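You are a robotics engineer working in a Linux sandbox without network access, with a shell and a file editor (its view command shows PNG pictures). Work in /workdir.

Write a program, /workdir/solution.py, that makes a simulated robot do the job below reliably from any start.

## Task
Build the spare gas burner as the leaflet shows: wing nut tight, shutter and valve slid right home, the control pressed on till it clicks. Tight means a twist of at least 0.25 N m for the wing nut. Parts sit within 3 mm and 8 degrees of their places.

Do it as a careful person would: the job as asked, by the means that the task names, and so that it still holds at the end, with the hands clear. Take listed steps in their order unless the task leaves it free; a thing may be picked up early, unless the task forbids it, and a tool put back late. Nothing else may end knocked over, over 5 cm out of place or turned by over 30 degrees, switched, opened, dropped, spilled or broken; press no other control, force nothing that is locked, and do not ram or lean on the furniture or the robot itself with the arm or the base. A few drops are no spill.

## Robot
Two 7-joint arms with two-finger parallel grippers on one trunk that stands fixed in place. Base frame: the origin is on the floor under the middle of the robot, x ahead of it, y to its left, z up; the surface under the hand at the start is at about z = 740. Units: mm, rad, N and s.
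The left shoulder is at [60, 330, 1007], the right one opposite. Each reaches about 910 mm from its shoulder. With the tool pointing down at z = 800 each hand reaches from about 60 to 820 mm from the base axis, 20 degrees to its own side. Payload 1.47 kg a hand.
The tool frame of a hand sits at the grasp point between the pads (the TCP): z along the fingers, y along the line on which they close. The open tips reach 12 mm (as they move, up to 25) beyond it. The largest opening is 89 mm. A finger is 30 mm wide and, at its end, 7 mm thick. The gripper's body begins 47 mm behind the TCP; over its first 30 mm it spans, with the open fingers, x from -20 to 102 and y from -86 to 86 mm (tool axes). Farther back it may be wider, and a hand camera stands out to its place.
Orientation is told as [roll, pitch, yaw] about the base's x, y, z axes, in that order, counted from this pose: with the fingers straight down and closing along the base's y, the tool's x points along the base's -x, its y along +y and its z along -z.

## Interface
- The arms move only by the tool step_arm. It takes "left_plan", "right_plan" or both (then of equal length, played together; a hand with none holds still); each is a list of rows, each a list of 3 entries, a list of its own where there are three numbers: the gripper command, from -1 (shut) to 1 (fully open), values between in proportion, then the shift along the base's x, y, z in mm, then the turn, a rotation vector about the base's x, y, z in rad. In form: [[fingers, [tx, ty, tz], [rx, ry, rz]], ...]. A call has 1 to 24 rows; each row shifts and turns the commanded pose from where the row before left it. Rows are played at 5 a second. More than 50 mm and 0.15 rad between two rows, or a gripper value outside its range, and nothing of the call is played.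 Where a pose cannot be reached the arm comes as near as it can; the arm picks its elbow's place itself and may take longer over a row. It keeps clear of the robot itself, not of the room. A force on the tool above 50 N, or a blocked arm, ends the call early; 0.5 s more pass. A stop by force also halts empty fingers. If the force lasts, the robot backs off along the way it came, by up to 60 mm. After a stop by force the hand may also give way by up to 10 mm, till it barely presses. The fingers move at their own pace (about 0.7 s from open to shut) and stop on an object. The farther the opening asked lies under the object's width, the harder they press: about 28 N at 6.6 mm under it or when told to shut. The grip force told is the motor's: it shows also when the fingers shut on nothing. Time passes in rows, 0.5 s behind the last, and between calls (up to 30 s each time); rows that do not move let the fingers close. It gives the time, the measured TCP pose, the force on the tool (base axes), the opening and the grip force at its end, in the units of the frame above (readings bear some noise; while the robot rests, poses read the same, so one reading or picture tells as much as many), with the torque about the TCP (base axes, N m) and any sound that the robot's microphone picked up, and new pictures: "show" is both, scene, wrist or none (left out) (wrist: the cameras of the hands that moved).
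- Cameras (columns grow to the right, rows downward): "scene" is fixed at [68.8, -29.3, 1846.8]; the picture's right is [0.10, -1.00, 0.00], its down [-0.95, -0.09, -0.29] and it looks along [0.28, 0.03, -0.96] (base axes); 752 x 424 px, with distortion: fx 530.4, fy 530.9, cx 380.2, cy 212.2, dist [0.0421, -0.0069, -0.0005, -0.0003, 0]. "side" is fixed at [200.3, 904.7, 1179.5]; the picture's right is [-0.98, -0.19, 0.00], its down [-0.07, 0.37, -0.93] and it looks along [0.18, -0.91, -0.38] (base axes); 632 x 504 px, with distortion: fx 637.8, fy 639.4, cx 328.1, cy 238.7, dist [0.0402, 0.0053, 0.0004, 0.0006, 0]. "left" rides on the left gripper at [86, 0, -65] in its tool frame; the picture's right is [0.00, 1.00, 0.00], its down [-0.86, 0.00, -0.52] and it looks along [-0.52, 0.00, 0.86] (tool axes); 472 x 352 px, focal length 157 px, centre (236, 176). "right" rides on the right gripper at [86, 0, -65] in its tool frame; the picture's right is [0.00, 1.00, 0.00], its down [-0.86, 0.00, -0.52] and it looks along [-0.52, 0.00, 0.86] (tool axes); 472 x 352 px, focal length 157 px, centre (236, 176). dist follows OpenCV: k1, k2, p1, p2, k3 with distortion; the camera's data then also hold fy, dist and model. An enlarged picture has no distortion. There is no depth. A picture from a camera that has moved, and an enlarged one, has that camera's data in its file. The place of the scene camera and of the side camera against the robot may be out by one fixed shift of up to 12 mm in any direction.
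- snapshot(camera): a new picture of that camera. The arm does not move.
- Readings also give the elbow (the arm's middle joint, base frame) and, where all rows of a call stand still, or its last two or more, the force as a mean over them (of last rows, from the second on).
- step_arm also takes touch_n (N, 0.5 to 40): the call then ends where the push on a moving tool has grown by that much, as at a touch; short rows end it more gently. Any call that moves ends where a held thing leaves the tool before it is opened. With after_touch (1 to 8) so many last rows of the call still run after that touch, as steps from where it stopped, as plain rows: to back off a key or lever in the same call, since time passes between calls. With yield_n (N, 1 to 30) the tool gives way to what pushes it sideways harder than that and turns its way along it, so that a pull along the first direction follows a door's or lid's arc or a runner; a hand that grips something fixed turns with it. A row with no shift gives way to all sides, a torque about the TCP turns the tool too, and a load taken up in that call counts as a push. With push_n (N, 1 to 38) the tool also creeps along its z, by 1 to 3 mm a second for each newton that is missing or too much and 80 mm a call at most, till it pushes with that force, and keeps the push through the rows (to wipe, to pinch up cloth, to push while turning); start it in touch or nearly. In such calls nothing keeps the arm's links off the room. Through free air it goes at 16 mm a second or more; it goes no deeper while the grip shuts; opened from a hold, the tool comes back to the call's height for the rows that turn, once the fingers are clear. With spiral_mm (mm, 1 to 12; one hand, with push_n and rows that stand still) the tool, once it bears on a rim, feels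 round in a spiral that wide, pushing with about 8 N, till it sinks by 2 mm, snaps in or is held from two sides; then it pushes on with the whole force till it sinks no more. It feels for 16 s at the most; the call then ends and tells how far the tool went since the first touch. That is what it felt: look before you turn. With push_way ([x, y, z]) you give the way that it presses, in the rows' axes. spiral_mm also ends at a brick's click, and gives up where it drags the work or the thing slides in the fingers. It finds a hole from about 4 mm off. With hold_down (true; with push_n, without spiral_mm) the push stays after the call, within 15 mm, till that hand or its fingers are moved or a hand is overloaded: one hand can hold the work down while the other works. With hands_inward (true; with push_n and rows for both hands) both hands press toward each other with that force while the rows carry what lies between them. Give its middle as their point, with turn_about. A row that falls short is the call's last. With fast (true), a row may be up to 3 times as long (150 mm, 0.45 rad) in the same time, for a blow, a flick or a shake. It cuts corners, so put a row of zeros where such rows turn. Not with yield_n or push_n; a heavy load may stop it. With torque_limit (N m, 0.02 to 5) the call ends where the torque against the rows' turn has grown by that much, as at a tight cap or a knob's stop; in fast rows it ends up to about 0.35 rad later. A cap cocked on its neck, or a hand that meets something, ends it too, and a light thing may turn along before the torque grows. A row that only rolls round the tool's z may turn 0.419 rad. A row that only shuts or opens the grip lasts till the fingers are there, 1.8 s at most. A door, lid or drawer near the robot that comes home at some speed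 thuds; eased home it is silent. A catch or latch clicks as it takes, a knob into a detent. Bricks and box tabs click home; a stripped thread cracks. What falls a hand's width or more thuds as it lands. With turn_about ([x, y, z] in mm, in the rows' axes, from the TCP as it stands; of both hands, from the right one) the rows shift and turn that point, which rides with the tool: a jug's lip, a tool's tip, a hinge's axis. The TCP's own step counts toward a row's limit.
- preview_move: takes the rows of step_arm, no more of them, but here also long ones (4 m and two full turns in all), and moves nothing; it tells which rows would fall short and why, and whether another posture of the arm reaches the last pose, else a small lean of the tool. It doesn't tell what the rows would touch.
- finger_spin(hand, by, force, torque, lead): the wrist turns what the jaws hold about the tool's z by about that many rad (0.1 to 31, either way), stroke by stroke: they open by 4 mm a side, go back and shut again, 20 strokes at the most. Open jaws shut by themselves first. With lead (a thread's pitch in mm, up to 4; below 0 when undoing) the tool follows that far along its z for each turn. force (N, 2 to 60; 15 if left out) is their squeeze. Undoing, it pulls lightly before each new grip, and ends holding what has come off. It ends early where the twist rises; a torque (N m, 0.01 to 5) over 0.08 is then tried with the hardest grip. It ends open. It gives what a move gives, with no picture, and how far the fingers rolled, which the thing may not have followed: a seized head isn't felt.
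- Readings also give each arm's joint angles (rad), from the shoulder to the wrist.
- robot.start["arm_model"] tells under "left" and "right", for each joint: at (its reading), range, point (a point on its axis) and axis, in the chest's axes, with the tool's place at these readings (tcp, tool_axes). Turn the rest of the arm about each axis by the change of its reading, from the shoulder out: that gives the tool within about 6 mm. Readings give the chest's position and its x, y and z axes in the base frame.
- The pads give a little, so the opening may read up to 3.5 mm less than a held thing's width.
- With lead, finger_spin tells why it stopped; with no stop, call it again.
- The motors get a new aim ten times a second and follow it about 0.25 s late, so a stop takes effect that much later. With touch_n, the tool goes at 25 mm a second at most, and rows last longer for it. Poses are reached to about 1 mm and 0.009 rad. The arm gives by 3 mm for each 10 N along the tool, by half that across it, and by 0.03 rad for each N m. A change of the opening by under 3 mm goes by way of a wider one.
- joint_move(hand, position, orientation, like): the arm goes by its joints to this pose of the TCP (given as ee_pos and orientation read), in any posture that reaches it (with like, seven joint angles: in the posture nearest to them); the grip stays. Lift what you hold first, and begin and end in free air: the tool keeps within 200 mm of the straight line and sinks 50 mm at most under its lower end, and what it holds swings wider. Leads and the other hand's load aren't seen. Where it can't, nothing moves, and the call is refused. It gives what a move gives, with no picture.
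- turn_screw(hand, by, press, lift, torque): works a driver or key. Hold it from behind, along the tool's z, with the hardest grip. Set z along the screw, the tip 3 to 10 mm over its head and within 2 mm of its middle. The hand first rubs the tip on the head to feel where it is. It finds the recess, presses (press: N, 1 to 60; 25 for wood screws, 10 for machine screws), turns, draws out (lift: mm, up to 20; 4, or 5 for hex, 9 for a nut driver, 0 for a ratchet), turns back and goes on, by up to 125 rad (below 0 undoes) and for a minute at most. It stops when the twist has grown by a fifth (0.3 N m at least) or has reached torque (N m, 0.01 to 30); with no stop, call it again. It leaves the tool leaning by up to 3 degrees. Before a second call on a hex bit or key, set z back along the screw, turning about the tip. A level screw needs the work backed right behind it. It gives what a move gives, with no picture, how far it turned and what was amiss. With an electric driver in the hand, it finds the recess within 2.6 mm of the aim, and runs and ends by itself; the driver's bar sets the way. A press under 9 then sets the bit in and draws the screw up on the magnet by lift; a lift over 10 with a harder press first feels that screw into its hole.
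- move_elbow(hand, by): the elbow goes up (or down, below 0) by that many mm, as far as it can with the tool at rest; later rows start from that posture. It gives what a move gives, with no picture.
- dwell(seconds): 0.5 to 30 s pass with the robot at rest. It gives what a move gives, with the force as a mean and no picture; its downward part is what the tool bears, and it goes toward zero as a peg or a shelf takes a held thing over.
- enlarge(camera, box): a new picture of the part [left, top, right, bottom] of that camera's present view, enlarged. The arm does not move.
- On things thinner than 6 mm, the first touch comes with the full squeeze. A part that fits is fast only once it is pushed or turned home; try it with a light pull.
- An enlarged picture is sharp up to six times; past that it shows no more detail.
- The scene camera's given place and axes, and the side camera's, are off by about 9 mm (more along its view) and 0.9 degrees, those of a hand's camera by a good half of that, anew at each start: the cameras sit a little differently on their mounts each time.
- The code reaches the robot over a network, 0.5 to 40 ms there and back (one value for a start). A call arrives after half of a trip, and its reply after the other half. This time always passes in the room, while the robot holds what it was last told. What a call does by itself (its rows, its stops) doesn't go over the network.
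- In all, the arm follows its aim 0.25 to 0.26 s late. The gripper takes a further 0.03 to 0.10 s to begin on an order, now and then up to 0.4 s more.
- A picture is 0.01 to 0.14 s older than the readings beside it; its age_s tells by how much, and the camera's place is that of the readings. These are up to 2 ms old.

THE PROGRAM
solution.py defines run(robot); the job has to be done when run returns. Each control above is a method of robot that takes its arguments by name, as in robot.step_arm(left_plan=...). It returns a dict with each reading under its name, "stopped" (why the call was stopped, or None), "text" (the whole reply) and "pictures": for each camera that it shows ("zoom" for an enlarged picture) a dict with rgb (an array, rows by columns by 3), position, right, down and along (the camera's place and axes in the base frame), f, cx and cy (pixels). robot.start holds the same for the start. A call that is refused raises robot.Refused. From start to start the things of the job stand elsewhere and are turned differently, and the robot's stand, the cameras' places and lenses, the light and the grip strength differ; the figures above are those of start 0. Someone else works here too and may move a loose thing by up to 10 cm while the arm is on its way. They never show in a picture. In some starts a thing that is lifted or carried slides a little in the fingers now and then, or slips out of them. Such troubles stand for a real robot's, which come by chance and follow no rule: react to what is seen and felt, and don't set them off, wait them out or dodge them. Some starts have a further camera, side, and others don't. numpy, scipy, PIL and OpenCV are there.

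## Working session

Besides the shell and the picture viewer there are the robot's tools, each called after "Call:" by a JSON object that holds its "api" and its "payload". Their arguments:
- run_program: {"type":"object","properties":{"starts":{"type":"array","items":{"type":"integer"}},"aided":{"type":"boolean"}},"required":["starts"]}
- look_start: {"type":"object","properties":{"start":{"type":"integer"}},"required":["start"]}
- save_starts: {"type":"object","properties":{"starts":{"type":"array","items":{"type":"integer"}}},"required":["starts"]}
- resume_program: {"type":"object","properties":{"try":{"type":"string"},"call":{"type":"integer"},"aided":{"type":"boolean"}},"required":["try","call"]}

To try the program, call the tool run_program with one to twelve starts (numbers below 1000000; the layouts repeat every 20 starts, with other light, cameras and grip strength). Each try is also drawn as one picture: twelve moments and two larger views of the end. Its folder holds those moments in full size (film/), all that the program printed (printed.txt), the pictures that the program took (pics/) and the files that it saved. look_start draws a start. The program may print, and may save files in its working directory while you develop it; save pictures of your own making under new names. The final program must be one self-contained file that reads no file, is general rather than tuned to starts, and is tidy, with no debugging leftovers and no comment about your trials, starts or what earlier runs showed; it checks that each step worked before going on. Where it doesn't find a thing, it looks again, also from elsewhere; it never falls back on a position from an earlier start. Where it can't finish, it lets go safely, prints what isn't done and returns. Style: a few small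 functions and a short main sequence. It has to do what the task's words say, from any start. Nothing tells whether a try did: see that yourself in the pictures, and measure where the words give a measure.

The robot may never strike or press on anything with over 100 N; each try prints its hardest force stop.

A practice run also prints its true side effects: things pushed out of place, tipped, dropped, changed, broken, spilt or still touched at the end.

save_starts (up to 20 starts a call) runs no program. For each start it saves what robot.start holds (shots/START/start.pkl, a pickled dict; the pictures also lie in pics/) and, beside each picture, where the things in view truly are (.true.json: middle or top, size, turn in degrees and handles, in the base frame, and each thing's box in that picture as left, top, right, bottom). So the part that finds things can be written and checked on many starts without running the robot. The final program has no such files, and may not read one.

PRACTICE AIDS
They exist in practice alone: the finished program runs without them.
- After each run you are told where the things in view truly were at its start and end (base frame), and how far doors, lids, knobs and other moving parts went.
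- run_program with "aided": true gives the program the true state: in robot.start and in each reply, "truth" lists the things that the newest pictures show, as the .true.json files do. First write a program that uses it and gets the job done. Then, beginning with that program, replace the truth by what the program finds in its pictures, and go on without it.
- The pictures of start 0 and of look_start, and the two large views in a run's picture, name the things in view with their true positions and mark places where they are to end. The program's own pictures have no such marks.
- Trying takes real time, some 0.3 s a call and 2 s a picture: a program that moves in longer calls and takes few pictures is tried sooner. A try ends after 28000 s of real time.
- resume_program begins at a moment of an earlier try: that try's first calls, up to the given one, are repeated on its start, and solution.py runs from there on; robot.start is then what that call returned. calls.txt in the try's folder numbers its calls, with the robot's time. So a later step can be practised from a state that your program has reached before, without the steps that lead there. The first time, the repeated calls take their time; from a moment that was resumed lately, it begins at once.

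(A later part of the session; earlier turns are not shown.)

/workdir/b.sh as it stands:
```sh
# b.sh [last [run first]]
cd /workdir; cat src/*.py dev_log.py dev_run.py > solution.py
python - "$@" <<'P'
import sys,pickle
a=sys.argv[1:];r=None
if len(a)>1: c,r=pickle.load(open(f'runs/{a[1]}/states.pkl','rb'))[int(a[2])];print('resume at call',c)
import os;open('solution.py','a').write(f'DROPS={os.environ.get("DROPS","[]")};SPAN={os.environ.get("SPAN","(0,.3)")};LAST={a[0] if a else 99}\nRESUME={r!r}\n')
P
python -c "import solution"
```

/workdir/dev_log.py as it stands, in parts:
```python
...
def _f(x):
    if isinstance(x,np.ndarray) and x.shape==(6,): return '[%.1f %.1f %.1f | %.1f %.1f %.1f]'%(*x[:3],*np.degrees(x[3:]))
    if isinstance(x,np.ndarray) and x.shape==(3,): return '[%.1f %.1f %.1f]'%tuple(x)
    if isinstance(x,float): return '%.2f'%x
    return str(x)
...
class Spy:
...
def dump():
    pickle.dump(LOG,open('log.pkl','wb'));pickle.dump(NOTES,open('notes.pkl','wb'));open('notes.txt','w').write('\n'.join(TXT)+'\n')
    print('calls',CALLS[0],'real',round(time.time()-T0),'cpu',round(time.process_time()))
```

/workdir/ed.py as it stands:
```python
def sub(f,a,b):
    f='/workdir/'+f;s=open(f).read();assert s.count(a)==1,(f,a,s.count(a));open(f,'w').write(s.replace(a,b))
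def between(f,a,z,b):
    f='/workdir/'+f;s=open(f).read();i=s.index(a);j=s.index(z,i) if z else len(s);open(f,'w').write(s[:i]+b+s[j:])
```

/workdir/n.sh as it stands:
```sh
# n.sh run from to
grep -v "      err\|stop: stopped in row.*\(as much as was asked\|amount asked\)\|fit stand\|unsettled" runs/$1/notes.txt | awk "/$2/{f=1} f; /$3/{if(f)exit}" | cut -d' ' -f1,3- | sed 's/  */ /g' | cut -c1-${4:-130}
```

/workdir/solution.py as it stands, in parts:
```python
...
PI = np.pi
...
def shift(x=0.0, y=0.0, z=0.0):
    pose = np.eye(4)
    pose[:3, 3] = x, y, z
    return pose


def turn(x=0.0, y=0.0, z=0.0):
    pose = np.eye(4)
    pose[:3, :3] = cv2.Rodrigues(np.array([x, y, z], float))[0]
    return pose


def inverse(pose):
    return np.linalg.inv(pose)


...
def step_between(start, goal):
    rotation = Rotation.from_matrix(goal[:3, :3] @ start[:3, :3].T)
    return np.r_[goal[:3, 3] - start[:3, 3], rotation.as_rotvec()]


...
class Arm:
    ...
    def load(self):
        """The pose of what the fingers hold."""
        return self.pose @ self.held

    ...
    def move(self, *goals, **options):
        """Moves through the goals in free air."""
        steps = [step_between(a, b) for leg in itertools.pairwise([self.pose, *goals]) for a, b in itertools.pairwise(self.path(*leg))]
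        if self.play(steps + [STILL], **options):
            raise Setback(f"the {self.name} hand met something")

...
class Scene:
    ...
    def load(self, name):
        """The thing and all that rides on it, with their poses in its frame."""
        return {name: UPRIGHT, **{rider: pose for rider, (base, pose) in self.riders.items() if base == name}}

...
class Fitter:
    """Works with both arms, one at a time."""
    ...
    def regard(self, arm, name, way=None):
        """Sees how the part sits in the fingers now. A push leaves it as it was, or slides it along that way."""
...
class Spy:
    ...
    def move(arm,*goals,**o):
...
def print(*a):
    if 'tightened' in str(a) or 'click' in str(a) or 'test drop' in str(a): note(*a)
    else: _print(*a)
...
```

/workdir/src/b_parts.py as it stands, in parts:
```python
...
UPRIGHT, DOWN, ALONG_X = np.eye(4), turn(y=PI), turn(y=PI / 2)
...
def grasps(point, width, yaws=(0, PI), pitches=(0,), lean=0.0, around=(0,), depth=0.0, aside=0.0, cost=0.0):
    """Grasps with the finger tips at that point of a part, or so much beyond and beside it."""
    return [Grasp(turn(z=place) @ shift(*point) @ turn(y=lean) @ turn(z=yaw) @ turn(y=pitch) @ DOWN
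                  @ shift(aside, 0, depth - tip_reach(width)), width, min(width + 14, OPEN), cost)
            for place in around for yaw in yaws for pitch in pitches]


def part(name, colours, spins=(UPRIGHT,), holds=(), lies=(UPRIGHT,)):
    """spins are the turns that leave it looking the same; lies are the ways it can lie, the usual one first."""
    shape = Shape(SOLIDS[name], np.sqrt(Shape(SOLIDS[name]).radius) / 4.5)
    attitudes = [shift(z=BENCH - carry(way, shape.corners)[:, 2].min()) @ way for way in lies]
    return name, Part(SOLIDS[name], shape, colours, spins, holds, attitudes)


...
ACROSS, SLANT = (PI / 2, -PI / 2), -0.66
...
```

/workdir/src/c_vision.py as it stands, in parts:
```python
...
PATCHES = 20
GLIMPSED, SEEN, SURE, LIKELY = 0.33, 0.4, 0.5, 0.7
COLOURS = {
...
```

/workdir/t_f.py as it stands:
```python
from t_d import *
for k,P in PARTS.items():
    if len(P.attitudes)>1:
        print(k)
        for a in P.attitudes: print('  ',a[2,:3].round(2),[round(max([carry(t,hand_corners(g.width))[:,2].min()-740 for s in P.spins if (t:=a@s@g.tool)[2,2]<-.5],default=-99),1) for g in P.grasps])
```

Call:
{"api": "run_program", "payload": {"starts": [160,162,166,171,174,178,181,184], "aided": true}}

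```text
start 160: the program ran to its end; ended at 390 s after 262 calls; force stops 0; side effects: none; picture: runs/027_start160/film.png
truly, at the start (base frame, mm): burner stand middle [488.0, 68.0, 798.0], turned -97.0 degrees; drip pan middle [333.0, -416.0, 747.0], turned 153.0 degrees; burner casting middle [298.0, 102.0, 760.0], turned -90.0 degrees; flame ring middle [521.0, -183.0, 749.0], turned 145.0 degrees; burner cap middle [516.0, -307.0, 747.0], turned -3.0 degrees; wind shield middle [462.0, 398.0, 770.0], turned 168.0 degrees; gas valve middle [311.0, -124.0, 769.0], turned -59.0 degrees; air shutter middle [307.0, -47.0, 761.0], turned -16.0 degrees; pot support middle [312.0, 394.0, 793.0], turned 174.0 degrees; pot support middle [307.0, 350.0, 793.0], turned 174.0 degrees; pot support middle [302.0, 306.0, 793.0], turned 174.0 degrees; pot support middle [297.0, 262.0, 793.0], turned 174.0 degrees; wing nut middle [375.0, -119.0, 749.0], turned -12.0 degrees; gas control middle [265.0, -294.0, 749.0], turned 161.0 degrees; support holder middle [296.0, 329.0, 760.0], turned -96.0 degrees; shutter rest middle [307.0, -47.0, 745.0], turned -106.0 degrees
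truly, at the end (base frame, mm): burner stand middle [488.0, 68.0, 798.0], turned -97.0 degrees; drip pan middle [494.0, 118.0, 787.0], turned 179.0 degrees; burner casting middle [488.0, 71.0, 803.0], turned -97.0 degrees; flame ring middle [494.0, 120.0, 825.0], turned 163.0 degrees; burner cap middle [516.0, -307.0, 747.0], turned -3.0 degrees; wind shield middle [462.0, 398.0, 770.0], turned 168.0 degrees; gas valve middle [311.0, -124.0, 769.0], turned -59.0 degrees; air shutter middle [307.0, -47.0, 761.0], turned -16.0 degrees; pot support middle [312.0, 394.0, 793.0], turned 174.0 degrees; pot support middle [307.0, 350.0, 793.0], turned 174.0 degrees; pot support middle [302.0, 306.0, 793.0], turned 174.0 degrees; pot support middle [297.0, 262.0, 793.0], turned 174.0 degrees; wing nut middle [375.0, -119.0, 749.0], turned -12.0 degrees; gas control middle [265.0, -294.0, 749.0], turned 161.0 degrees; support holder middle [296.0, 329.0, 760.0], turned -96.0 degrees
calls 262 real 777 cpu 146

start 162: the program ran to its end; ended at 376 s after 234 calls; force stops 0; side effects: none; picture: runs/027_start162/film.png
truly, at the start (base frame, mm): burner stand middle [489.0, -51.0, 798.0], turned 88.0 degrees; drip pan middle [401.0, -393.0, 747.0], turned 123.0 degrees; burner casting middle [276.0, 68.0, 760.0], turned -63.0 degrees; flame ring middle [658.0, -265.0, 749.0], turned 100.0 degrees; burner cap middle [545.0, -347.0, 747.0], turned -178.0 degrees; wind shield middle [506.0, 390.0, 770.0], turned -143.0 degrees; gas valve middle [334.0, -216.0, 769.0], turned 64.0 degrees; air shutter middle [272.0, -80.0, 761.0], turned 23.0 degrees; pot support middle [325.0, 411.0, 793.0], turned -173.0 degrees; pot support middle [330.0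, 367.0, 793.0], turned -173.0 degrees; pot support middle [336.0, 323.0, 793.0], turned -173.0 degrees; pot support middle [341.0, 280.0, 793.0], turned -173.0 degrees; wing nut middle [389.0, -241.0, 749.0], turned -74.0 degrees; gas control middle [274.0, -184.0, 749.0], turned 69.0 degrees; shutter rest middle [272.0, -80.0, 745.0], turned -67.0 degrees; support holder middle [324.0, 344.0, 760.0], turned -83.0 degrees
truly, at the end (base frame, mm): burner stand middle [489.0, -51.0, 798.0], turned 88.0 degrees; drip pan middle [488.0, -101.0, 787.0], turned -176.0 degrees; burner casting middle [489.0, -52.0, 803.0], turned 88.0 degrees; flame ring middle [487.0, -101.0, 825.0], turned 128.0 degrees; burner cap middle [545.0, -347.0, 747.0], turned -178.0 degrees; wind shield middle [506.0, 390.0, 770.0], turned -143.0 degrees; gas valve middle [334.0, -216.0, 769.0], turned 64.0 degrees; air shutter middle [272.0, -80.0, 761.0], turned 23.0 degrees; pot support middle [325.0, 411.0, 793.0], turned -173.0 degrees; pot support middle [330.0, 367.0, 793.0], turned -173.0 degrees; pot support middle [336.0, 323.0, 793.0], turned -173.0 degrees; pot support middle [341.0, 280.0, 793.0], turned -173.0 degrees; wing nut middle [389.0, -241.0, 749.0], turned -74.0 degrees; gas control middle [274.0, -184.0, 749.0], turned 69.0 degrees; support holder middle [324.0, 344.0, 760.0], turned -83.0 degrees
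calls 234 real 757 cpu 143

start 166: the program ran to its end; ended at 986 s after 566 calls; force stops 0; side effects: none; picture: runs/027_start166/film.png
truly, at the start (base frame, mm): burner stand middle [584.0, -54.0, 798.0], turned -88.0 degrees; drip pan middle [498.0, -359.0, 747.0], turned -97.0 degrees; burner casting middle [415.0, 8.0, 760.0], turned -88.0 degrees; flame ring middle [686.0, -270.0, 749.0], turned 94.0 degrees; burner cap middle [719.0, -468.0, 747.0], turned 8.0 degrees; wind shield middle [660.0, 276.0, 770.0], turned -17.0 degrees; gas valve middle [426.0, -193.0, 769.0], turned -55.0 degrees; air shutter middle [450.0, -120.0, 761.0], turned 0.0 degrees; pot support middle [438.0, 292.0, 793.0], turned -175.0 degrees; pot support middle [442.0, 248.0, 793.0], turned -175.0 degrees; pot support middle [445.0, 204.0, 793.0], turned -175.0 degrees; pot support middle [449.0, 161.0, 793.0], turned -175.0 degrees; wing nut middle [730.0, -173.0, 749.0], turned 63.0 degrees; gas control middle [388.0, -270.0, 749.0], turned 92.0 degrees; support holder middle [435.0, 226.0, 760.0], turned -85.0 degrees; shutter rest middle [450.0, -120.0, 745.0], turned -90.0 degrees
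truly, at the end (base frame, mm): burner stand middle [584.0, -54.0, 798.0], turned -88.0 degrees; drip pan middle [582.0, -2.0, 787.0], turned -110.0 degrees; burner casting middle [581.0, 240.0, 760.0], turned 98.0 degrees; flame ring middle [686.0, -270.0, 749.0], turned 94.0 degrees; burner cap middle [719.0, -468.0, 747.0], turned 8.0 degrees; wind shield middle [662.0, 277.0, 770.0], turned -17.0 degrees; gas valve middle [426.0, -193.0, 769.0], turned -55.0 degrees; air shutter middle [420.0, -137.0, 762.0], turned 21.0 degrees; pot support middle [437.0, 292.0, 793.0], turned -175.0 degrees; pot support middle [441.0, 247.0, 793.0], turned -175.0 degrees; pot support middle [444.0, 204.0, 793.0], turned -175.0 degrees; pot support middle [448.0, 160.0, 793.0], turned -175.0 degrees; wing nut middle [730.0, -173.0, 749.0], turned 63.0 degrees; gas control middle [388.0, -270.0, 749.0], turned 92.0 degrees; support holder middle [434.0, 225.0, 760.0], turned -85.0 degrees
casting: it slipped out of the fingers
casting: no hand can take it as it lies
casting: no hand can take it as it lies
casting: no hand can take it as it lies
casting: no hand can take it as it lies
casting: no hand can take it as it lies
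casting: no hand can take it as it lies
casting: no hand can take it as it lies
casting: no hand can take it as it lies
casting: no hand can take it as it lies
casting: no hand can take it as it lies
FAILED the casting could not be put in
calls 566 real 1431 cpu 543

start 171: the program ran to its end; ended at 383 s after 248 calls; force stops 0; side effects: none; picture: runs/027_start171/film.png
truly, at the start (base frame, mm): burner stand middle [486.0, -14.0, 798.0], turned -97.0 degrees; drip pan middle [463.0, -408.0, 747.0], turned -119.0 degrees; burner casting middle [307.0, 128.0, 760.0], turned -86.0 degrees; flame ring middle [574.0, -256.0, 749.0], turned -79.0 degrees; burner cap middle [606.0, -443.0, 747.0], turned 89.0 degrees; wind shield middle [579.0, 358.0, 770.0], turned 93.0 degrees; gas valve middle [267.0, -149.0, 769.0], turned 114.0 degrees; air shutter middle [301.0, -70.0, 761.0], turned -4.0 degrees; pot support middle [368.0, 422.0, 793.0], turned -163.0 degrees; pot support middle [381.0, 380.0, 793.0], turned -163.0 degrees; pot support middle [394.0, 338.0, 793.0], turned -163.0 degrees; pot support middle [407.0, 295.0, 793.0], turned -163.0 degrees; wing nut middle [480.0, -266.0, 749.0], turned 98.0 degrees; gas control middle [328.0, -252.0, 749.0], turned -25.0 degrees; support holder middle [379.0, 356.0, 760.0], turned -73.0 degrees; shutter rest middle [301.0, -70.0, 745.0], turned -94.0 degrees
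truly, at the end (base frame, mm): burner stand middle [486.0, -14.0, 798.0], turned -97.0 degrees; drip pan middle [492.0, 36.0, 787.0], turned -41.0 degrees; burner casting middle [487.0, -11.0, 803.0], turned -97.0 degrees; flame ring middle [493.0, 38.0, 825.0], turned -10.0 degrees; burner cap middle [606.0, -443.0, 747.0], turned 89.0 degrees; wind shield middle [579.0, 358.0, 770.0], turned 93.0 degrees; gas valve middle [267.0, -149.0, 769.0], turned 114.0 degrees; air shutter middle [301.0, -70.0, 761.0], turned -4.0 degrees; pot support middle [368.0, 422.0, 793.0], turned -163.0 degrees; pot support middle [381.0, 380.0, 793.0], turned -163.0 degrees; pot support middle [394.0, 338.0, 793.0], turned -163.0 degrees; pot support middle [407.0, 295.0, 793.0], turned -163.0 degrees; wing nut middle [480.0, -266.0, 749.0], turned 98.0 degrees; gas control middle [328.0, -252.0, 749.0], turned -25.0 degrees; support holder middle [379.0, 356.0, 760.0], turned -73.0 degrees
calls 248 real 765 cpu 143

start 174: the program ran to its end; ended at 404 s after 257 calls; force stops 0; side effects: none; picture: runs/027_start174/film.png
truly, at the start (base frame, mm): burner stand middle [502.0, 40.0, 798.0], turned -88.0 degrees; drip pan middle [291.0, -339.0, 747.0], turned -93.0 degrees; burner casting middle [320.0, 120.0, 760.0], turned -72.0 degrees; flame ring middle [489.0, -207.0, 749.0], turned 174.0 degrees; burner cap middle [465.0, -409.0, 747.0], turned 111.0 degrees; wind shield middle [476.0, 324.0, 770.0], turned 178.0 degrees; gas valve middle [381.0, -217.0, 769.0], turned 139.0 degrees; air shutter middle [303.0, -108.0, 761.0], turned 7.0 degrees; pot support middle [343.0, 427.0, 793.0], turned 180.0 degrees; pot support middle [343.0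, 383.0, 793.0], turned 180.0 degrees; pot support middle [343.0, 339.0, 793.0], turned 180.0 degrees; pot support middle [343.0, 295.0, 793.0], turned 180.0 degrees; wing nut middle [419.0, -300.0, 749.0], turned 110.0 degrees; gas control middle [364.0, -123.0, 749.0], turned -72.0 degrees; leaflet middle [732.0, 22.0, 873.0], turned -91.0 degrees; shutter rest middle [303.0, -108.0, 745.0], turned -83.0 degrees
truly, at the end (base frame, mm): burner stand middle [502.0, 40.0, 798.0], turned -88.0 degrees; drip pan middle [500.0, 91.0, 787.0], turned -123.0 degrees; burner casting middle [503.0, 42.0, 803.0], turned -88.0 degrees; flame ring middle [501.0, 91.0, 825.0], turned -162.0 degrees; burner cap middle [465.0, -409.0, 747.0], turned 111.0 degrees; wind shield middle [476.0, 324.0, 770.0], turned 178.0 degrees; gas valve middle [381.0, -217.0, 769.0], turned 139.0 degrees; air shutter middle [303.0, -108.0, 761.0], turned 7.0 degrees; pot support middle [343.0, 427.0, 793.0], turned 180.0 degrees; pot support middle [343.0, 383.0, 793.0], turned 180.0 degrees; pot support middle [343.0, 339.0, 793.0], turned 180.0 degrees; pot support middle [343.0, 295.0, 793.0], turned 180.0 degrees; wing nut middle [419.0, -300.0, 749.0], turned 110.0 degrees; gas control middle [364.0, -123.0, 749.0], turned -72.0 degrees; support holder middle [334.0, 361.0, 760.0], turned -90.0 degrees
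calls 257 real 796 cpu 148

start 178: the program ran to its end; ended at 427 s after 261 calls; force stops 0; side effects: none; picture: runs/027_start178/film.png
truly, at the start (base frame, mm): burner stand middle [542.0, 68.0, 798.0], turned -96.0 degrees; drip pan middle [381.0, -287.0, 747.0], turned -74.0 degrees; burner casting middle [361.0, 148.0, 760.0], turned 78.0 degrees; flame ring middle [598.0, -188.0, 749.0], turned -79.0 degrees; burner cap middle [588.0, -336.0, 747.0], turned 99.0 degrees; wind shield middle [628.0, 460.0, 770.0], turned 35.0 degrees; gas valve middle [347.0, -90.0, 769.0], turned 0.0 degrees; air shutter middle [370.0, -22.0, 761.0], turned -17.0 degrees; pot support middle [360.0, 450.0, 793.0], turned -175.0 degrees; pot support middle [364.0, 406.0, 793.0], turned -175.0 degrees; pot support middle [368.0, 363.0, 793.0], turned -175.0 degrees; pot support middle [372.0, 319.0, 793.0], turned -175.0 degrees; wing nut middle [486.0, -155.0, 749.0], turned -21.0 degrees; gas control middle [408.0, -146.0, 749.0], turned 104.0 degrees; shutter rest middle [370.0, -22.0, 745.0], turned -107.0 degrees; support holder middle [357.0, 384.0, 760.0], turned -85.0 degrees
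truly, at the end (base frame, mm): burner stand middle [542.0, 68.0, 798.0], turned -96.0 degrees; drip pan middle [547.0, 119.0, 787.0], turned -118.0 degrees; burner casting middle [542.0, 71.0, 803.0], turned -96.0 degrees; flame ring middle [548.0, 120.0, 825.0], turned -60.0 degrees; burner cap middle [588.0, -336.0, 747.0], turned 99.0 degrees; wind shield middle [628.0, 460.0, 770.0], turned 35.0 degrees; gas valve middle [347.0, -90.0, 769.0], turned 0.0 degrees; air shutter middle [370.0, -22.0, 761.0], turned -17.0 degrees; pot support middle [360.0, 450.0, 793.0], turned -175.0 degrees; pot support middle [364.0, 406.0, 793.0], turned -175.0 degrees; pot support middle [368.0, 363.0, 793.0], turned -175.0 degrees; pot support middle [372.0, 319.0, 793.0], turned -175.0 degrees; wing nut middle [486.0, -155.0, 749.0], turned -21.0 degrees; gas control middle [408.0, -146.0, 749.0], turned 104.0 degrees; support holder middle [357.0, 384.0, 760.0], turned -85.0 degrees
drip pan: the fingers did not close on it as they should
calls 261 real 810 cpu 148

start 181: the program ran to its end; ended at 384 s after 243 calls; force stops 0; side effects: none; picture: runs/027_start181/film.png
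truly, at the start (base frame, mm): burner stand middle [623.0, -32.0, 798.0], turned -87.0 degrees; drip pan middle [492.0, -460.0, 747.0], turned -73.0 degrees; burner casting middle [425.0, 7.0, 760.0], turned -90.0 degrees; flame ring middle [606.0, -239.0, 749.0], turned 0.0 degrees; burner cap middle [647.0, -459.0, 747.0], turned -143.0 degrees; wind shield middle [739.0, 269.0, 770.0], turned -35.0 degrees; gas valve middle [468.0, -219.0, 769.0], turned 60.0 degrees; air shutter middle [454.0, -139.0, 761.0], turned 6.0 degrees; pot support middle [469.0, 315.0, 793.0], turned -166.0 degrees; pot support middle [480.0, 272.0, 793.0], turned -166.0 degrees; pot support middle [491.0, 230.0, 793.0], turned -166.0 degrees; pot support middle [502.0, 187.0, 793.0], turned -166.0 degrees; wing nut middle [672.0, -362.0, 749.0], turned -158.0 degrees; gas control middle [412.0, -295.0, 749.0], turned -65.0 degrees; support holder middle [477.0, 249.0, 760.0], turned -76.0 degrees; shutter rest middle [454.0, -139.0, 745.0], turned -84.0 degrees
truly, at the end (base frame, mm): burner stand middle [623.0, -32.0, 798.0], turned -87.0 degrees; drip pan middle [621.0, 18.0, 787.0], turned -67.0 degrees; burner casting middle [623.0, -29.0, 803.0], turned -87.0 degrees; flame ring middle [620.0, 20.0, 825.0], turned 15.0 degrees; burner cap middle [647.0, -459.0, 747.0], turned -143.0 degrees; wind shield middle [739.0, 269.0, 770.0], turned -35.0 degrees; gas valve middle [468.0, -219.0, 769.0], turned 60.0 degrees; air shutter middle [454.0, -139.0, 761.0], turned 6.0 degrees; pot support middle [469.0, 315.0, 793.0], turned -166.0 degrees; pot support middle [480.0, 272.0, 793.0], turned -166.0 degrees; pot support middle [491.0, 230.0, 793.0], turned -166.0 degrees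; pot support middle [502.0, 187.0, 793.0], turned -166.0 degrees; wing nut middle [672.0, -362.0, 749.0], turned -158.0 degrees; gas control middle [412.0, -295.0, 749.0], turned -65.0 degrees; support holder middle [477.0, 249.0, 760.0], turned -76.0 degrees
calls 243 real 770 cpu 144

start 184: the program ran to its end; ended at 373 s after 230 calls; force stops 0; side effects: none; picture: runs/027_start184/film.png
truly, at the start (base frame, mm): burner stand middle [551.0, 66.0, 798.0], turned -98.0 degrees; drip pan middle [419.0, -384.0, 747.0], turned 2.0 degrees; burner casting middle [330.0, 120.0, 760.0], turned -91.0 degrees; flame ring middle [598.0, -170.0, 749.0], turned -91.0 degrees; burner cap middle [573.0, -332.0, 747.0], turned 10.0 degrees; wind shield middle [556.0, 373.0, 770.0], turned 38.0 degrees; gas valve middle [405.0, -146.0, 769.0], turned -121.0 degrees; air shutter middle [344.0, -24.0, 761.0], turned -38.0 degrees; pot support middle [335.0, 395.0, 793.0], turned -175.0 degrees; pot support middle [339.0, 352.0, 793.0], turned -175.0 degrees; pot support middle [343.0, 308.0, 793.0], turned -175.0 degrees; pot support middle [346.0, 264.0, 793.0], turned -175.0 degrees; wing nut middle [393.0, -225.0, 749.0], turned 17.0 degrees; gas control middle [339.0, -139.0, 749.0], turned -74.0 degrees; shutter rest middle [344.0, -24.0, 745.0], turned -128.0 degrees; support holder middle [332.0, 329.0, 760.0], turned -85.0 degrees
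truly, at the end (base frame, mm): burner stand middle [551.0, 66.0, 798.0], turned -98.0 degrees; drip pan middle [558.0, 117.0, 787.0], turned 128.0 degrees; burner casting middle [551.0, 68.0, 803.0], turned -98.0 degrees; flame ring middle [558.0, 116.0, 825.0], turned -25.0 degrees; burner cap middle [573.0, -332.0, 747.0], turned 10.0 degrees; wind shield middle [556.0, 373.0, 770.0], turned 38.0 degrees; gas valve middle [405.0, -146.0, 769.0], turned -121.0 degrees; air shutter middle [344.0, -24.0, 761.0], turned -38.0 degrees; pot support middle [335.0, 395.0, 793.0], turned -175.0 degrees; pot support middle [339.0, 352.0, 793.0], turned -175.0 degrees; pot support middle [343.0, 308.0, 793.0], turned -175.0 degrees; pot support middle [346.0, 264.0, 793.0], turned -175.0 degrees; wing nut middle [393.0, -225.0, 749.0], turned 17.0 degrees; gas control middle [339.0, -139.0, 749.0], turned -74.0 degrees; support holder middle [332.0, 329.0, 760.0], turned -85.0 degrees
calls 230 real 754 cpu 143
```

```bash
cd /workdir; grep -h TESTDROP runs/027*/notes.txt; sh n.sh 027_start166 TESTDROP "no hand" 170; cat o3.txt
```

```text
158 225.8 TESTDROP casting [368.9 81.6 872.4] [([339.0, 90.0, 760.0], -96.0, 0)]
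151 224.4 TESTDROP casting [311.5 42.5 858.5] [([296.0, 56.0, 760.0], -58.0, 0)]
137 206.7 TESTDROP casting [513.5 -33.5 918.7] [([385.0, -37.0, 760.0], -72.0, 175)]
160 230.3 TESTDROP casting [386.4 57.7 870.4] [([342.0, 97.0, 760.0], -102.0, 0)]
154 225.8 TESTDROP casting [480.0 43.3 917.1] [([401.0, 81.0, 781.0], -48.0, 27)]
179 275.5 TESTDROP casting [436.9 118.0 904.1] [([403.0, 137.0, 772.0], 40.0, 11)]
148 220.1 TESTDROP casting [523.9 -20.5 905.3] [([489.0, -25.0, 760.0], -89.0, 0)]
149 223.3 TESTDROP casting [452.4 82.5 869.5] [([385.0, 97.0, 760.0], -81.0, 0)]
137 TESTDROP casting [513.5 -33.5 918.7] [([385.0, -37.0, 760.0], -72.0, 175)]
137 TROUBLE test drop
137 casting: test drop
137 SETBACK casting test drop
155 fit shutter rest [23, 22] 0.22 [443.6 -106.1 740.0] moved [-6.6 13.8 0.0 | 0.0 -0.0 14.4]
155 locate casting 0.79 0.72 [384.8 -36.8 760.6] [0.0 -0.1 -1.0] 22 0
155 locate shutter rest 0.65 0.53 [420.4 -137.6 758.8] [0.0 0.0 1.0] 22 0
155 plan casting left 1 60.00 0.53 0.00 stand
155 plan casting left 6 8.57 2.21 12.52 None
165 fit casting [26] 0.60 [367.0 8.4 780.2] moved [-0.6 -0.8 0.0 | -0.0 -0.0 1.0]
171 grip 31.70 [0.0 0.2 0.9] [0.492, 0.377, 0.693, 2.365, -1.414, 1.117, -0.536] -0.79
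174 stop: stopped in row 22 (left hand): the held thing left the tool; the commanded pose is now the measured one
176 DROP at [427.4, 312.9, 931.2] 0.10 [('burner casting', [581.0, 240.0, 760.0], 179)]
176 TROUBLE it slipped out of the fingers
176 SETBACK casting it slipped out of the fingers
194 fit holder [27, 28, 30] 0.62 [415.9 224.0 740.0] moved [-0.2 -0.5 0.0 | -0.0 0.0 0.3]
194 locate casting 0.67 0.64 [581.2 241.1 761.1] [0.0 -0.0 -1.0] 27 0
247 fit wind shield [32, 33, 31] 0.62 [663.1 278.8 740.0] moved [2.3 0.1 0.0 | 0.0 0.0 0.4]
247 fit holder [32, 33, 31] 0.55 [415.3 223.5 740.0] moved [-0.6 -0.5 0.0 | -0.0 0.0 -0.8]
247 fit flame ring [35, 36] 0.72 [686.3 -270.9 740.0] moved [-0.1 -0.4 -0.0 | -0.0 -0.0 0.2]
247 fit cap [34, 35] 0.74 [719.1 -468.3 740.0] moved [-0.4 0.1 0.0 | 0.0 0.0 1.3]
247 fit valve [35, 36] 0.56 [425.5 -194.8 740.0] moved [-0.1 0.1 0.0 | 0.0 -0.0 0.2]
247 fit control [35, 36] 0.62 [387.4 -271.2 740.0] moved [-0.2 -0.2 -0.0 | -0.0 -0.0 -6.5]
247 fit wing nut [36, 35] 0.46 [730.4 -173.8 740.0] moved [-0.2 -0.3 -0.0 | 0.0 0.0 0.3]
247 fit shutter rest [36, 35] 0.58 [418.1 -131.4 740.0] moved [-2.4 6.2 0.0 | 0.0 0.0 0.4]
247 fit casting [32, 33, 31] 0.64 [587.8 192.8 781.4] moved [-0.8 -0.1 0.0 | 0.0 -0.0 -0.2]
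247 plan casting left 1 60.00 0.52 0.00 stand
247 plan casting left 1 60.00 0.52 0.00 stand
247 SETBACK casting no hand can take it as it lies
022 141 22 casting 0.83 0.84 [448.  71. 761.] [-0.  0.  1.] | 0.66 0.60 [448.  71. 772.] [ 0. -0. -1.]
022 141 48 wing nut 0.80 0.47 [ 665. -304.  750.] [ 0. -0.  1.] | 0.76 0.00 [ 822. -184.  746.] [ 0.4 -0.3  0.8]
022 141 79 shutter 0.83 0.62 [480. -68. 750.] [ 0.2 -0.1  1. ] | 0.64 0.67 [544.  -1. 754.] [-0.6 -0.8  0.2]
022 141 91 valve 0.77 0.53 [ 514. -170.  751.] [-0. -1.  0.] | 0.62 0.53 [ 514. -170.  751.] [-0. -1.  0.]
022 141 120 control 0.96 0.78 [ 532. -202.  749.] [0. 0. 1.] | 0.77 0.77 [ 532. -202.  749.] [0. 0. 1.]
022 141 135 pot support 1 0.87 0.81 [600. 178. 747.] [0. 1. 0.] | 0.76 0.56 [573.  68. 772.] [ 0. -1.  0.]
022 141 175 pot support 3 0.83 0.79 [569. 223. 749.] [-0. -1. -0.] | 0.69 0.54 [483. 317. 808.] [ 1. -0.  0.]
022 143 44 wing nut 0.56 0.41 [ 462. -154.  747.] [ 0.1  0.9 -0.5] | 0.66 0.32 [375. -49. 779.] [-0.3  0.8 -0.6]
022 143 151 shutter 0.52 0.03 [ 393. -109.  694.] [-0.4 -0.9 -0. ] | 0.69 0.01 [ 434. -233.  787.] [-0.9  0.3 -0.2]
022 143 234 valve 0.81 0.63 [ 497. -156.  770.] [-0.  0.  1.] | 0.67 0.20 [ 500. -155.  810.] [-0.1  0.1  1. ]
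022 143 247 control 0.96 0.92 [ 378. -201.  750.] [-0. -0.  1.] | 0.75 0.92 [ 378. -201.  750.] [-0. -0.  1.]
022 143 260 pot support 1 0.90 0.80 [540. 180. 748.] [ 0. -1. -0.] | 0.70 0.80 [540. 180. 748.] [ 0. -1. -0.]
022 143 299 pot support 2 0.70 0.75 [619.  87. 828.] [0. 0. 1.] | 0.71 0.47 [519.  74. 778.] [-0.1 -1.  -0. ]
022 143 304 pot support 3 0.86 0.81 [412. 265. 747.] [0. 1. 0.] | 0.70 0.81 [412. 265. 747.] [0. 1. 0.]
022 145 43 wing nut 0.61 0.48 [ 473. -142.  747.] [-0.   0.8 -0.6] | 0.65 0.33 [636. -94. 779.] [-0.   0.7 -0.7]
022 145 98 shutter 0.51 0.50 [396. -22. 732.] [-0.9 -0.5  0.2] | 0.62 0.60 [391.  27. 771.] [-0.6 -0.8  0.2]
022 145 210 valve 0.84 0.64 [ 344. -169.  771.] [0. 0. 1.] | 0.50 0.32 [ 473. -133.  795.] [-0.2 -1.  -0. ]
022 145 223 control 0.96 0.87 [ 304. -219.  751.] [-0. -0.  1.] | 0.80 0.87 [ 304. -219.  751.] [-0. -0.  1.]
022 145 281 pot support 1 0.57 0.42 [446. 131. 725.] [ 0.9 -0.4  0.1] | 0.78 0.50 [421. 107. 766.] [-0.3 -1.  -0. ]
022 145 324 pot support 2 0.70 0.74 [525. 118. 827.] [0. 0. 1.] | 0.75 0.50 [465. 138. 771.] [0.9 0.1 0.5]
022 145 329 pot support 3 0.56 0.39 [209. 318. 722.] [ 1.  -0.3  0. ] | 0.67 0.75 [303. 228. 749.] [0. 1. 0.]
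022 145 342 pot support 4 0.70 0.74 [414. -11. 827.] [0. 0. 1.] | 0.76 0.46 [409.  91. 779.] [ 0.2  1.  -0. ]
022 148 43 wing nut 0.64 0.43 [424. -56. 749.] [0.2 1.  0. ] | 0.68 0.32 [379. -18. 755.] [-0.6  0.8 -0.2]
022 148 123 shutter 0.87 0.79 [ 410. -112.  750.] [0.  0.1 1. ] | 0.64 0.61 [496.  89. 781.] [-0.8  0.4 -0.3]
022 148 135 valve 0.81 0.68 [ 406. -138.  771.] [-0. -0.  1.] | 0.65 0.67 [ 406. -138.  771.] [ 0. -0.  1.]
022 148 148 control 0.95 0.90 [ 313. -235.  750.] [-0. -0.  1.] | 0.74 0.89 [ 313. -235.  750.] [-0. -0.  1.]
022 148 160 pot support 1 0.86 0.80 [429. 224. 746.] [0. 1. 0.] | 0.71 0.80 [429. 224. 746.] [0. 1. 0.]
022 148 263 pot support 2 0.70 0.71 [597. 151. 828.] [ 0. -0.  1.] | 0.73 0.55 [498. 149. 772.] [-0.4 -0.9  0. ]
022 148 268 pot support 3 0.66 0.81 [422. 354. 753.] [-0.  -1.  -0.2] | 0.68 0.81 [422. 354. 753.] [-0.  -1.  -0.2]
022 148 302 pot support 4 0.70 0.75 [477.  30. 828.] [ 0. -0.  1.] | 0.81 0.26 [459.  79. 739.] [ 0.4 -0.1  0.9]
022 149 39 cap 0.83 0.79 [ 492. -345.  747.] [0. 0. 1.] | 0.59 0.79 [ 492. -345.  747.] [0. 0. 1.]
022 149 66 wing nut 0.84 0.53 [ 412. -103.  749.] [0.3 1.  0. ] | 0.63 0.33 [297.  30. 788.] [-0.2  0.7 -0.7]
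022 149 146 shutter 0.69 0.64 [380. -88. 758.] [-0.8  0.6  0. ] | 0.61 0.39 [311.  31. 796.] [-0.9  0.5 -0.2]
022 149 158 valve 0.81 0.56 [394. -59. 752.] [-0. -1. -0.] | 0.65 0.56 [394. -59. 752.] [-0. -1. -0.]
022 149 187 control 0.85 0.82 [ 475. -144.  748.] [-0.3  0.  -1. ] | 0.65 0.10 [424. -39. 762.] [-0.1  0.9  0.3]
022 149 224 pot support 1 0.85 0.74 [403. 240. 748.] [0.8 0.  0.5] | 0.73 0.54 [452. 130. 772.] [ 0. -1.  0.]
022 149 293 pot support 2 0.79 0.81 [441. 210. 748.] [0.8 0.  0.5] | 0.71 0.55 [457. 190. 775.] [-0.  -0.9 -0.5]
022 149 298 pot support 3 0.84 0.81 [513. 381. 747.] [-0.  1. -0.] | 0.65 0.44 [334. 341. 765.] [1.  0.1 0. ]
022 152 44 wing nut 0.81 0.47 [ 422. -192.  749.] [-0.  0.  1.] | 0.61 0.22 [437. -83. 782.] [0.4 0.8 0.4]
022 152 75 shutter 0.49 0.75 [425. -25. 761.] [-1.  -0.3  0.1] | 0.60 0.76 [425. -24. 762.] [-0.6 -0.8  0.1]
022 152 106 valve 0.82 0.52 [ 314. -297.  752.] [0. 1. 0.] | 0.60 0.52 [ 314. -297.  752.] [0. 1. 0.]
022 152 130 control 0.97 0.82 [ 306. -362.  751.] [-0. -0.  1.] | 0.59 0.81 [ 306. -362.  751.] [-0. -0.  1.]
022 152 193 pot support 1 0.61 0.54 [381.  51. 736.] [0.8 0.1 0.6] | 0.67 0.31 [452. -44. 782.] [-0.2 -1.  -0. ]
022 152 230 pot support 2 0.70 0.76 [559.  62. 827.] [0. 0. 1.] | 0.66 0.52 [481.  80. 783.] [1.  0.  0.3]
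022 152 235 pot support 3 0.57 0.79 [363. 195. 752.] [ 0.9 -0.   0.5] | 0.81 0.53 [346. 245. 807.] [1. 0. 0.]
022 152 388 pot support 4 0.70 0.76 [449. -68. 827.] [0. 0. 1.] | 0.73 0.51 [449. -51. 770.] [-0. -1. -0.]
022 156 46 wing nut 0.85 0.56 [391. -46. 750.] [-0. -0.  1.] | 0.76 0.38 [329. -67. 793.] [ 0.2  0.9 -0.3]
022 156 88 shutter 0.69 0.63 [376. -49. 756.] [-0.7  0.8 -0. ] | 0.61 0.52 [ 427. -133.  749.] [-0.1 -0.2  1. ]
022 156 101 valve 0.81 0.62 [426.  -2. 771.] [-0. -0.  1.] | 0.52 0.33 [320. -80. 736.] [-0.2  1.   0.1]
022 156 114 control 0.86 0.87 [512. -92. 749.] [-0.1 -0.  -1. ] | 0.73 0.87 [512. -92. 749.] [-0.1 -0.  -1. ]
022 156 146 pot support 1 0.87 0.76 [431. 336. 747.] [ 0. -1.  0.] | 0.75 0.23 [561. 234. 793.] [0.3 0.1 0.9]
022 156 209 pot support 2 0.70 0.78 [572. 223. 828.] [ 0. -0.  1.] | 0.73 0.37 [464. 214. 736.] [0.3 0.5 0.8]
022 156 214 pot support 3 0.60 0.42 [426. 325. 743.] [-0.   1.   0.1] | 0.66 0.77 [372. 379. 755.] [-0.  -1.  -0.2]
022 156 248 pot support 4 0.70 0.72 [456. 100. 828.] [ 0. -0.  1.] | 0.82 0.50 [455. 203. 773.] [-0.1  1.  -0.1]
022 157 45 wing nut 0.79 0.42 [ 562. -182.  750.] [-0.2  1.  -0.1] | 0.76 0.20 [ 722. -123.  786.] [-0.6  0.7 -0.4]
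022 157 125 shutter 0.50 0.64 [463.  15. 760.] [-0.9 -0.3  0.2] | 0.63 0.45 [466. -16. 755.] [-0.9  0.4  0.2]
```

```bash
cd /workdir; python - <<'P'
from ed import *
sub('src/c_vision.py','GLIMPSED, SEEN, SURE, LIKELY = 0.33, 0.4, 0.5, 0.7','GLIMPSED, SEEN, SURE = 0.33, 0.4, 0.7')
P
sed -i 's/LIKELY/SURE/g' src/*.py; tail -n +59 o3.txt; sed -n 165,175p runs/027_start166/calls.txt | cut -c1-200
cat src/*.py dev_log.py > solution.py; python - <<'P'
import pickle
c,r=pickle.load(open('/workdir/runs/027_start166/states.pkl','rb'))[1]
N=[n for n in pickle.load(open('/workdir/runs/027_start166/notes.pkl','rb')) if n[0]=='casting' and n[3]==[26]][0]
open('/workdir/solution.py','a').write(f'''
RESUME={r!r}
POSE=np.array({N[1].tolist()})
def run(robot):
    robot=Spy(robot);work=Fitter(robot);sc=work.scene
    first,sc.poses,sc.riders,mounts=pickle.loads(RESUME)
    for a,m in zip(work.arms,mounts): a.mount,a.bracket=m;a.asked=a.opening
    arm=work.arms[0];arm.asked=0;arm.held=h0=inverse(arm.pose)@POSE
    def see(tag):
        work.regard(arm,'casting');print(tag,arm.opening,arm.force,_f(step_between(np.eye(4),inverse(h0)@arm.held)))
    try:
        see('grip');arm.move(shift(z=20)@arm.pose);see('lift');arm.move(shift(z=50)@arm.pose);see('lift')
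        up=arm.load;sgn=np.sign((inverse(up)@arm.pose)[1,2])
        for k in range(1,7):
            arm.move(up@turn(x=sgn*k*PI/12)@inverse(h0));see(k*15)
    except Exception: print(traceback.format_exc()[-200:])
    dump()
''')
P
python -c "import solution"
```

```text
165 280.9 s enlarge
166 283.0 s step_arm
167 283.8 s step_arm
168 284.5 s step_arm
169 287.0 s step_arm
170 287.7 s step_arm
171 289.1 s step_arm
172 290.5 s step_arm
173 294.3 s step_arm
174 299.2 s step_arm
175 301.2 s dwell
```

Call:
{"api": "resume_program", "payload": {"try": "027_start166", "call": 171}}

```text
start 166: the program ran to its end; ended at 308 s after 21 calls; force stops 0; side effects: gb casting on the floor; picture: runs/028_start166/film.png
truly, at the start (base frame, mm): burner stand middle [584.0, -54.0, 798.0], turned -88.0 degrees; drip pan middle [498.0, -359.0, 747.0], turned -97.0 degrees; burner casting middle [415.0, 8.0, 760.0], turned -88.0 degrees; flame ring middle [686.0, -270.0, 749.0], turned 94.0 degrees; burner cap middle [719.0, -468.0, 747.0], turned 8.0 degrees; wind shield middle [660.0, 276.0, 770.0], turned -17.0 degrees; gas valve middle [426.0, -193.0, 769.0], turned -55.0 degrees; air shutter middle [450.0, -120.0, 761.0], turned 0.0 degrees; pot support middle [438.0, 292.0, 793.0], turned -175.0 degrees; pot support middle [442.0, 248.0, 793.0], turned -175.0 degrees; pot support middle [445.0, 204.0, 793.0], turned -175.0 degrees; pot support middle [449.0, 161.0, 793.0], turned -175.0 degrees; wing nut middle [730.0, -173.0, 749.0], turned 63.0 degrees; gas control middle [388.0, -270.0, 749.0], turned 92.0 degrees; support holder middle [435.0, 226.0, 760.0], turned -85.0 degrees; shutter rest middle [450.0, -120.0, 745.0], turned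 -90.0 degrees
truly, at the end (base frame, mm): burner stand middle [584.0, -54.0, 798.0], turned -88.0 degrees; drip pan middle [582.0, -2.0, 787.0], turned -110.0 degrees; burner casting middle [204.0, -156.0, 47.0], turned -28.0 degrees; flame ring middle [686.0, -270.0, 749.0], turned 94.0 degrees; burner cap middle [719.0, -468.0, 747.0], turned 8.0 degrees; wind shield middle [660.0, 276.0, 770.0], turned -17.0 degrees; gas valve middle [426.0, -193.0, 769.0], turned -55.0 degrees; air shutter middle [420.0, -136.0, 762.0], turned 21.0 degrees; pot support middle [438.0, 292.0, 793.0], turned -175.0 degrees; pot support middle [442.0, 248.0, 793.0], turned -175.0 degrees; pot support middle [445.0, 204.0, 793.0], turned -175.0 degrees; pot support middle [449.0, 161.0, 793.0], turned -175.0 degrees; wing nut middle [730.0, -173.0, 749.0], turned 63.0 degrees; gas control middle [388.0, -270.0, 749.0], turned 92.0 degrees; shutter rest middle [417.0, -130.0, 745.0], turned -69.0 degrees; support holder middle [435.0, 226.0, 760.0], turned -85.0 degrees
grip 31.8 [-0.2  0.2  0.1] [0.4 0.8 -0.4 | 0.8 0.3 0.4]
lift 31.8 [-0.3 -0.2 -5.6] [0.4 1.0 0.0 | 0.7 -1.0 0.6]
lift 31.8 [-0.8 -0.3 -5.7] [0.6 1.0 0.2 | 0.1 -1.4 0.6]
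15 31.8 [ 0.  -0.3 -5.9] [0.6 0.9 0.4 | 0.8 -1.8 1.0]
30 31.8 [-0.8  0.9 -5.6] [0.6 1.0 1.5 | 13.9 -2.3 -1.2]
45 31.8 [-0.2  0.5 -6.1] [0.7 1.4 2.5 | 31.9 -3.4 -5.5]
, **options):
       ~~~~~~~~~^^^^^^^^^^^^^^^^^^^^^^^^^^^^
  File "solution.py", line 613, in play
    raise Setback("it slipped out of the fingers")
<run_path>.Setback: it slipped out of the fingers

calls 21 real 145 cpu 10
```

```bash
cd /workdir; python - <<'P'
from ed import *
between('src/b_parts.py','    part("casting"','    part("flame ring"','''    part("casting", ["dark"], lies=[UPRIGHT, turn(x=PI), *(turn(y=0.2) @ turn(x=roll) for roll in (1.1, -1.1, 1.78, -1.78))],
         holds=grasps((57, 0, 17), 20.8) + [grasp for roll in (0.7, -0.7, 2.74, -2.74) for grasp in grasps(
             (0, -57, 26.7), 20.8, ACROSS, lean=roll, around=[PI / 2], depth=4, cost=2)]),
''')
P
python t_f.py | head -7; cat > rs.py <<'P'
# rs.py run step call_index_of_stock: build dev solution resuming with the scene as it was at that take_stock
import sys,pickle,os
run,step,k,last=sys.argv[1],int(sys.argv[2]),int(sys.argv[3]),sys.argv[4]
os.system(f'sh b.sh {last}')
_,_,_,mounts=pickle.loads(pickle.load(open(f'runs/{run}/states.pkl','rb'))[step][1])
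poses,riders,*_=pickle.loads(pickle.load(open(f'runs/{run}/stock.pkl','rb'))[k])
for a in sys.argv[5:]:
    name,v=a.split(':');poses[name]=[n for n in pickle.load(open(f'runs/{run}/notes.pkl','rb')) if n[0]==name and n[3]==[int(v)]][0][1]
open('solution.py','a').write(f'RESUME={pickle.dumps((step,poses,riders,mounts))!r}\n')
P
python rs.py 027_start166 1 2 2 casting:26; tail -n +59 o3.txt
```

```text
casting
   [0. 0. 1.] [17.0, 17.0, 12.4, 12.4, 12.4, 12.4, -99, -99, -99, -99]
   [ 0.  0. -1.] [-99, -99, -99, -99, -99, -99, 4.4, 4.4, 4.4, 4.4]
   [-0.2   0.87  0.44] [-99, -99, 15.4, 15.4, -99, -99, -99, -99, -99, -99]
   [-0.2  -0.87  0.44] [-99, -99, -99, -99, 15.4, 15.4, -99, -99, -99, -99]
   [-0.2   0.96 -0.2 ] [-99, -99, -99, -99, -99, -99, 2.5, 2.5, -99, -99]
   [-0.2  -0.96 -0.2 ] [-99, -99, -99, -99, -99, -99, -99, -99, 2.5, 2.5]
022 157 313 pot support 1 0.86 0.81 [481. 228. 747.] [ 0. -1.  0.] | 0.79 0.61 [474. 102. 765.] [-0.2  1.  -0.1]
022 157 350 pot support 2 0.70 0.73 [589. 131. 827.] [0. 0. 1.] | 0.70 0.58 [486. 104. 747.] [0.2 0.9 0.4]
022 157 355 pot support 3 0.87 0.83 [461. 224. 747.] [-0. -1. -0.] | 0.71 0.83 [461. 224. 747.] [-0. -1. -0.]
025 167 15 drip pan 0.72 0.79 [ 498. -205.  773.] [ 0.4 -0.2  0.9] | 0.55 0.79 [ 498. -205.  772.] [0.5 0.1 0.9]
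025 167 27 casting 0.85 0.84 [386.  34. 761.] [-0.  0.  1.] | 0.68 0.84 [386.  34. 761.] [-0.  0.  1.]
025 167 39 flame ring 0.97 0.86 [ 624. -299.  748.] [ 0. -0.  1.] | 0.69 0.86 [ 624. -299.  748.] [ 0. -0.  1.]
025 167 62 cap 0.79 0.75 [ 493. -175.  748.] [0. 0. 1.] | 0.64 0.75 [ 493. -175.  748.] [0. 0. 1.]
025 167 93 wind shield 0.88 0.75 [556. 246. 770.] [-0.  0.  1.] | 0.68 0.75 [556. 246. 770.] [-0.  0.  1.]
025 178 15 drip pan 0.87 0.89 [ 458. -179.  760.] [0.  0.2 1. ] | 0.67 0.90 [ 458. -179.  760.] [0.  0.2 1. ]
```

Call:
{"api": "resume_program", "payload": {"try": "027_start166", "call": 155, "aided": true}}

```text
start 166: the program ran to its end; ended at 951 s after 413 calls; force stops 0; side effects: none; picture: runs/029_start166/film.png
truly, at the start (base frame, mm): burner stand middle [584.0, -54.0, 798.0], turned -88.0 degrees; drip pan middle [498.0, -359.0, 747.0], turned -97.0 degrees; burner casting middle [415.0, 8.0, 760.0], turned -88.0 degrees; flame ring middle [686.0, -270.0, 749.0], turned 94.0 degrees; burner cap middle [719.0, -468.0, 747.0], turned 8.0 degrees; wind shield middle [660.0, 276.0, 770.0], turned -17.0 degrees; gas valve middle [426.0, -193.0, 769.0], turned -55.0 degrees; air shutter middle [450.0, -120.0, 761.0], turned 0.0 degrees; pot support middle [438.0, 292.0, 793.0], turned -175.0 degrees; pot support middle [442.0, 248.0, 793.0], turned -175.0 degrees; pot support middle [445.0, 204.0, 793.0], turned -175.0 degrees; pot support middle [449.0, 161.0, 793.0], turned -175.0 degrees; wing nut middle [730.0, -173.0, 749.0], turned 63.0 degrees; gas control middle [388.0, -270.0, 749.0], turned 92.0 degrees; support holder middle [435.0, 226.0, 760.0], turned -85.0 degrees; shutter rest middle [450.0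, -120.0, 745.0], turned -90.0 degrees
truly, at the end (base frame, mm): burner stand middle [584.0, -54.0, 798.0], turned -88.0 degrees; drip pan middle [582.0, -2.0, 787.0], turned -110.0 degrees; burner casting middle [385.0, -37.0, 760.0], turned -72.0 degrees; flame ring middle [686.0, -270.0, 749.0], turned 94.0 degrees; burner cap middle [719.0, -468.0, 747.0], turned 8.0 degrees; wind shield middle [660.0, 276.0, 770.0], turned -17.0 degrees; gas valve middle [426.0, -193.0, 769.0], turned -55.0 degrees; air shutter middle [421.0, -137.0, 762.0], turned 20.0 degrees; pot support middle [438.0, 292.0, 793.0], turned -175.0 degrees; pot support middle [442.0, 248.0, 793.0], turned -175.0 degrees; pot support middle [445.0, 204.0, 793.0], turned -175.0 degrees; pot support middle [449.0, 161.0, 793.0], turned -175.0 degrees; wing nut middle [730.0, -173.0, 749.0], turned 63.0 degrees; gas control middle [388.0, -270.0, 749.0], turned 92.0 degrees; support holder middle [435.0, 226.0, 760.0], turned -85.0 degrees
casting: no hand can take it as it lies
casting: no hand can take it as it lies
casting: no hand can take it as it lies
casting: no hand can take it as it lies
casting: no hand can take it as it lies
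casting: no hand can take it as it lies
casting: no hand can take it as it lies
casting: no hand can take it as it lies
casting: no hand can take it as it lies
casting: no hand can take it as it lies
casting: no hand can take it as it lies
casting: no hand can take it as it lies
FAILED the casting could not be put in
calls 413 real 825 cpu 428
```

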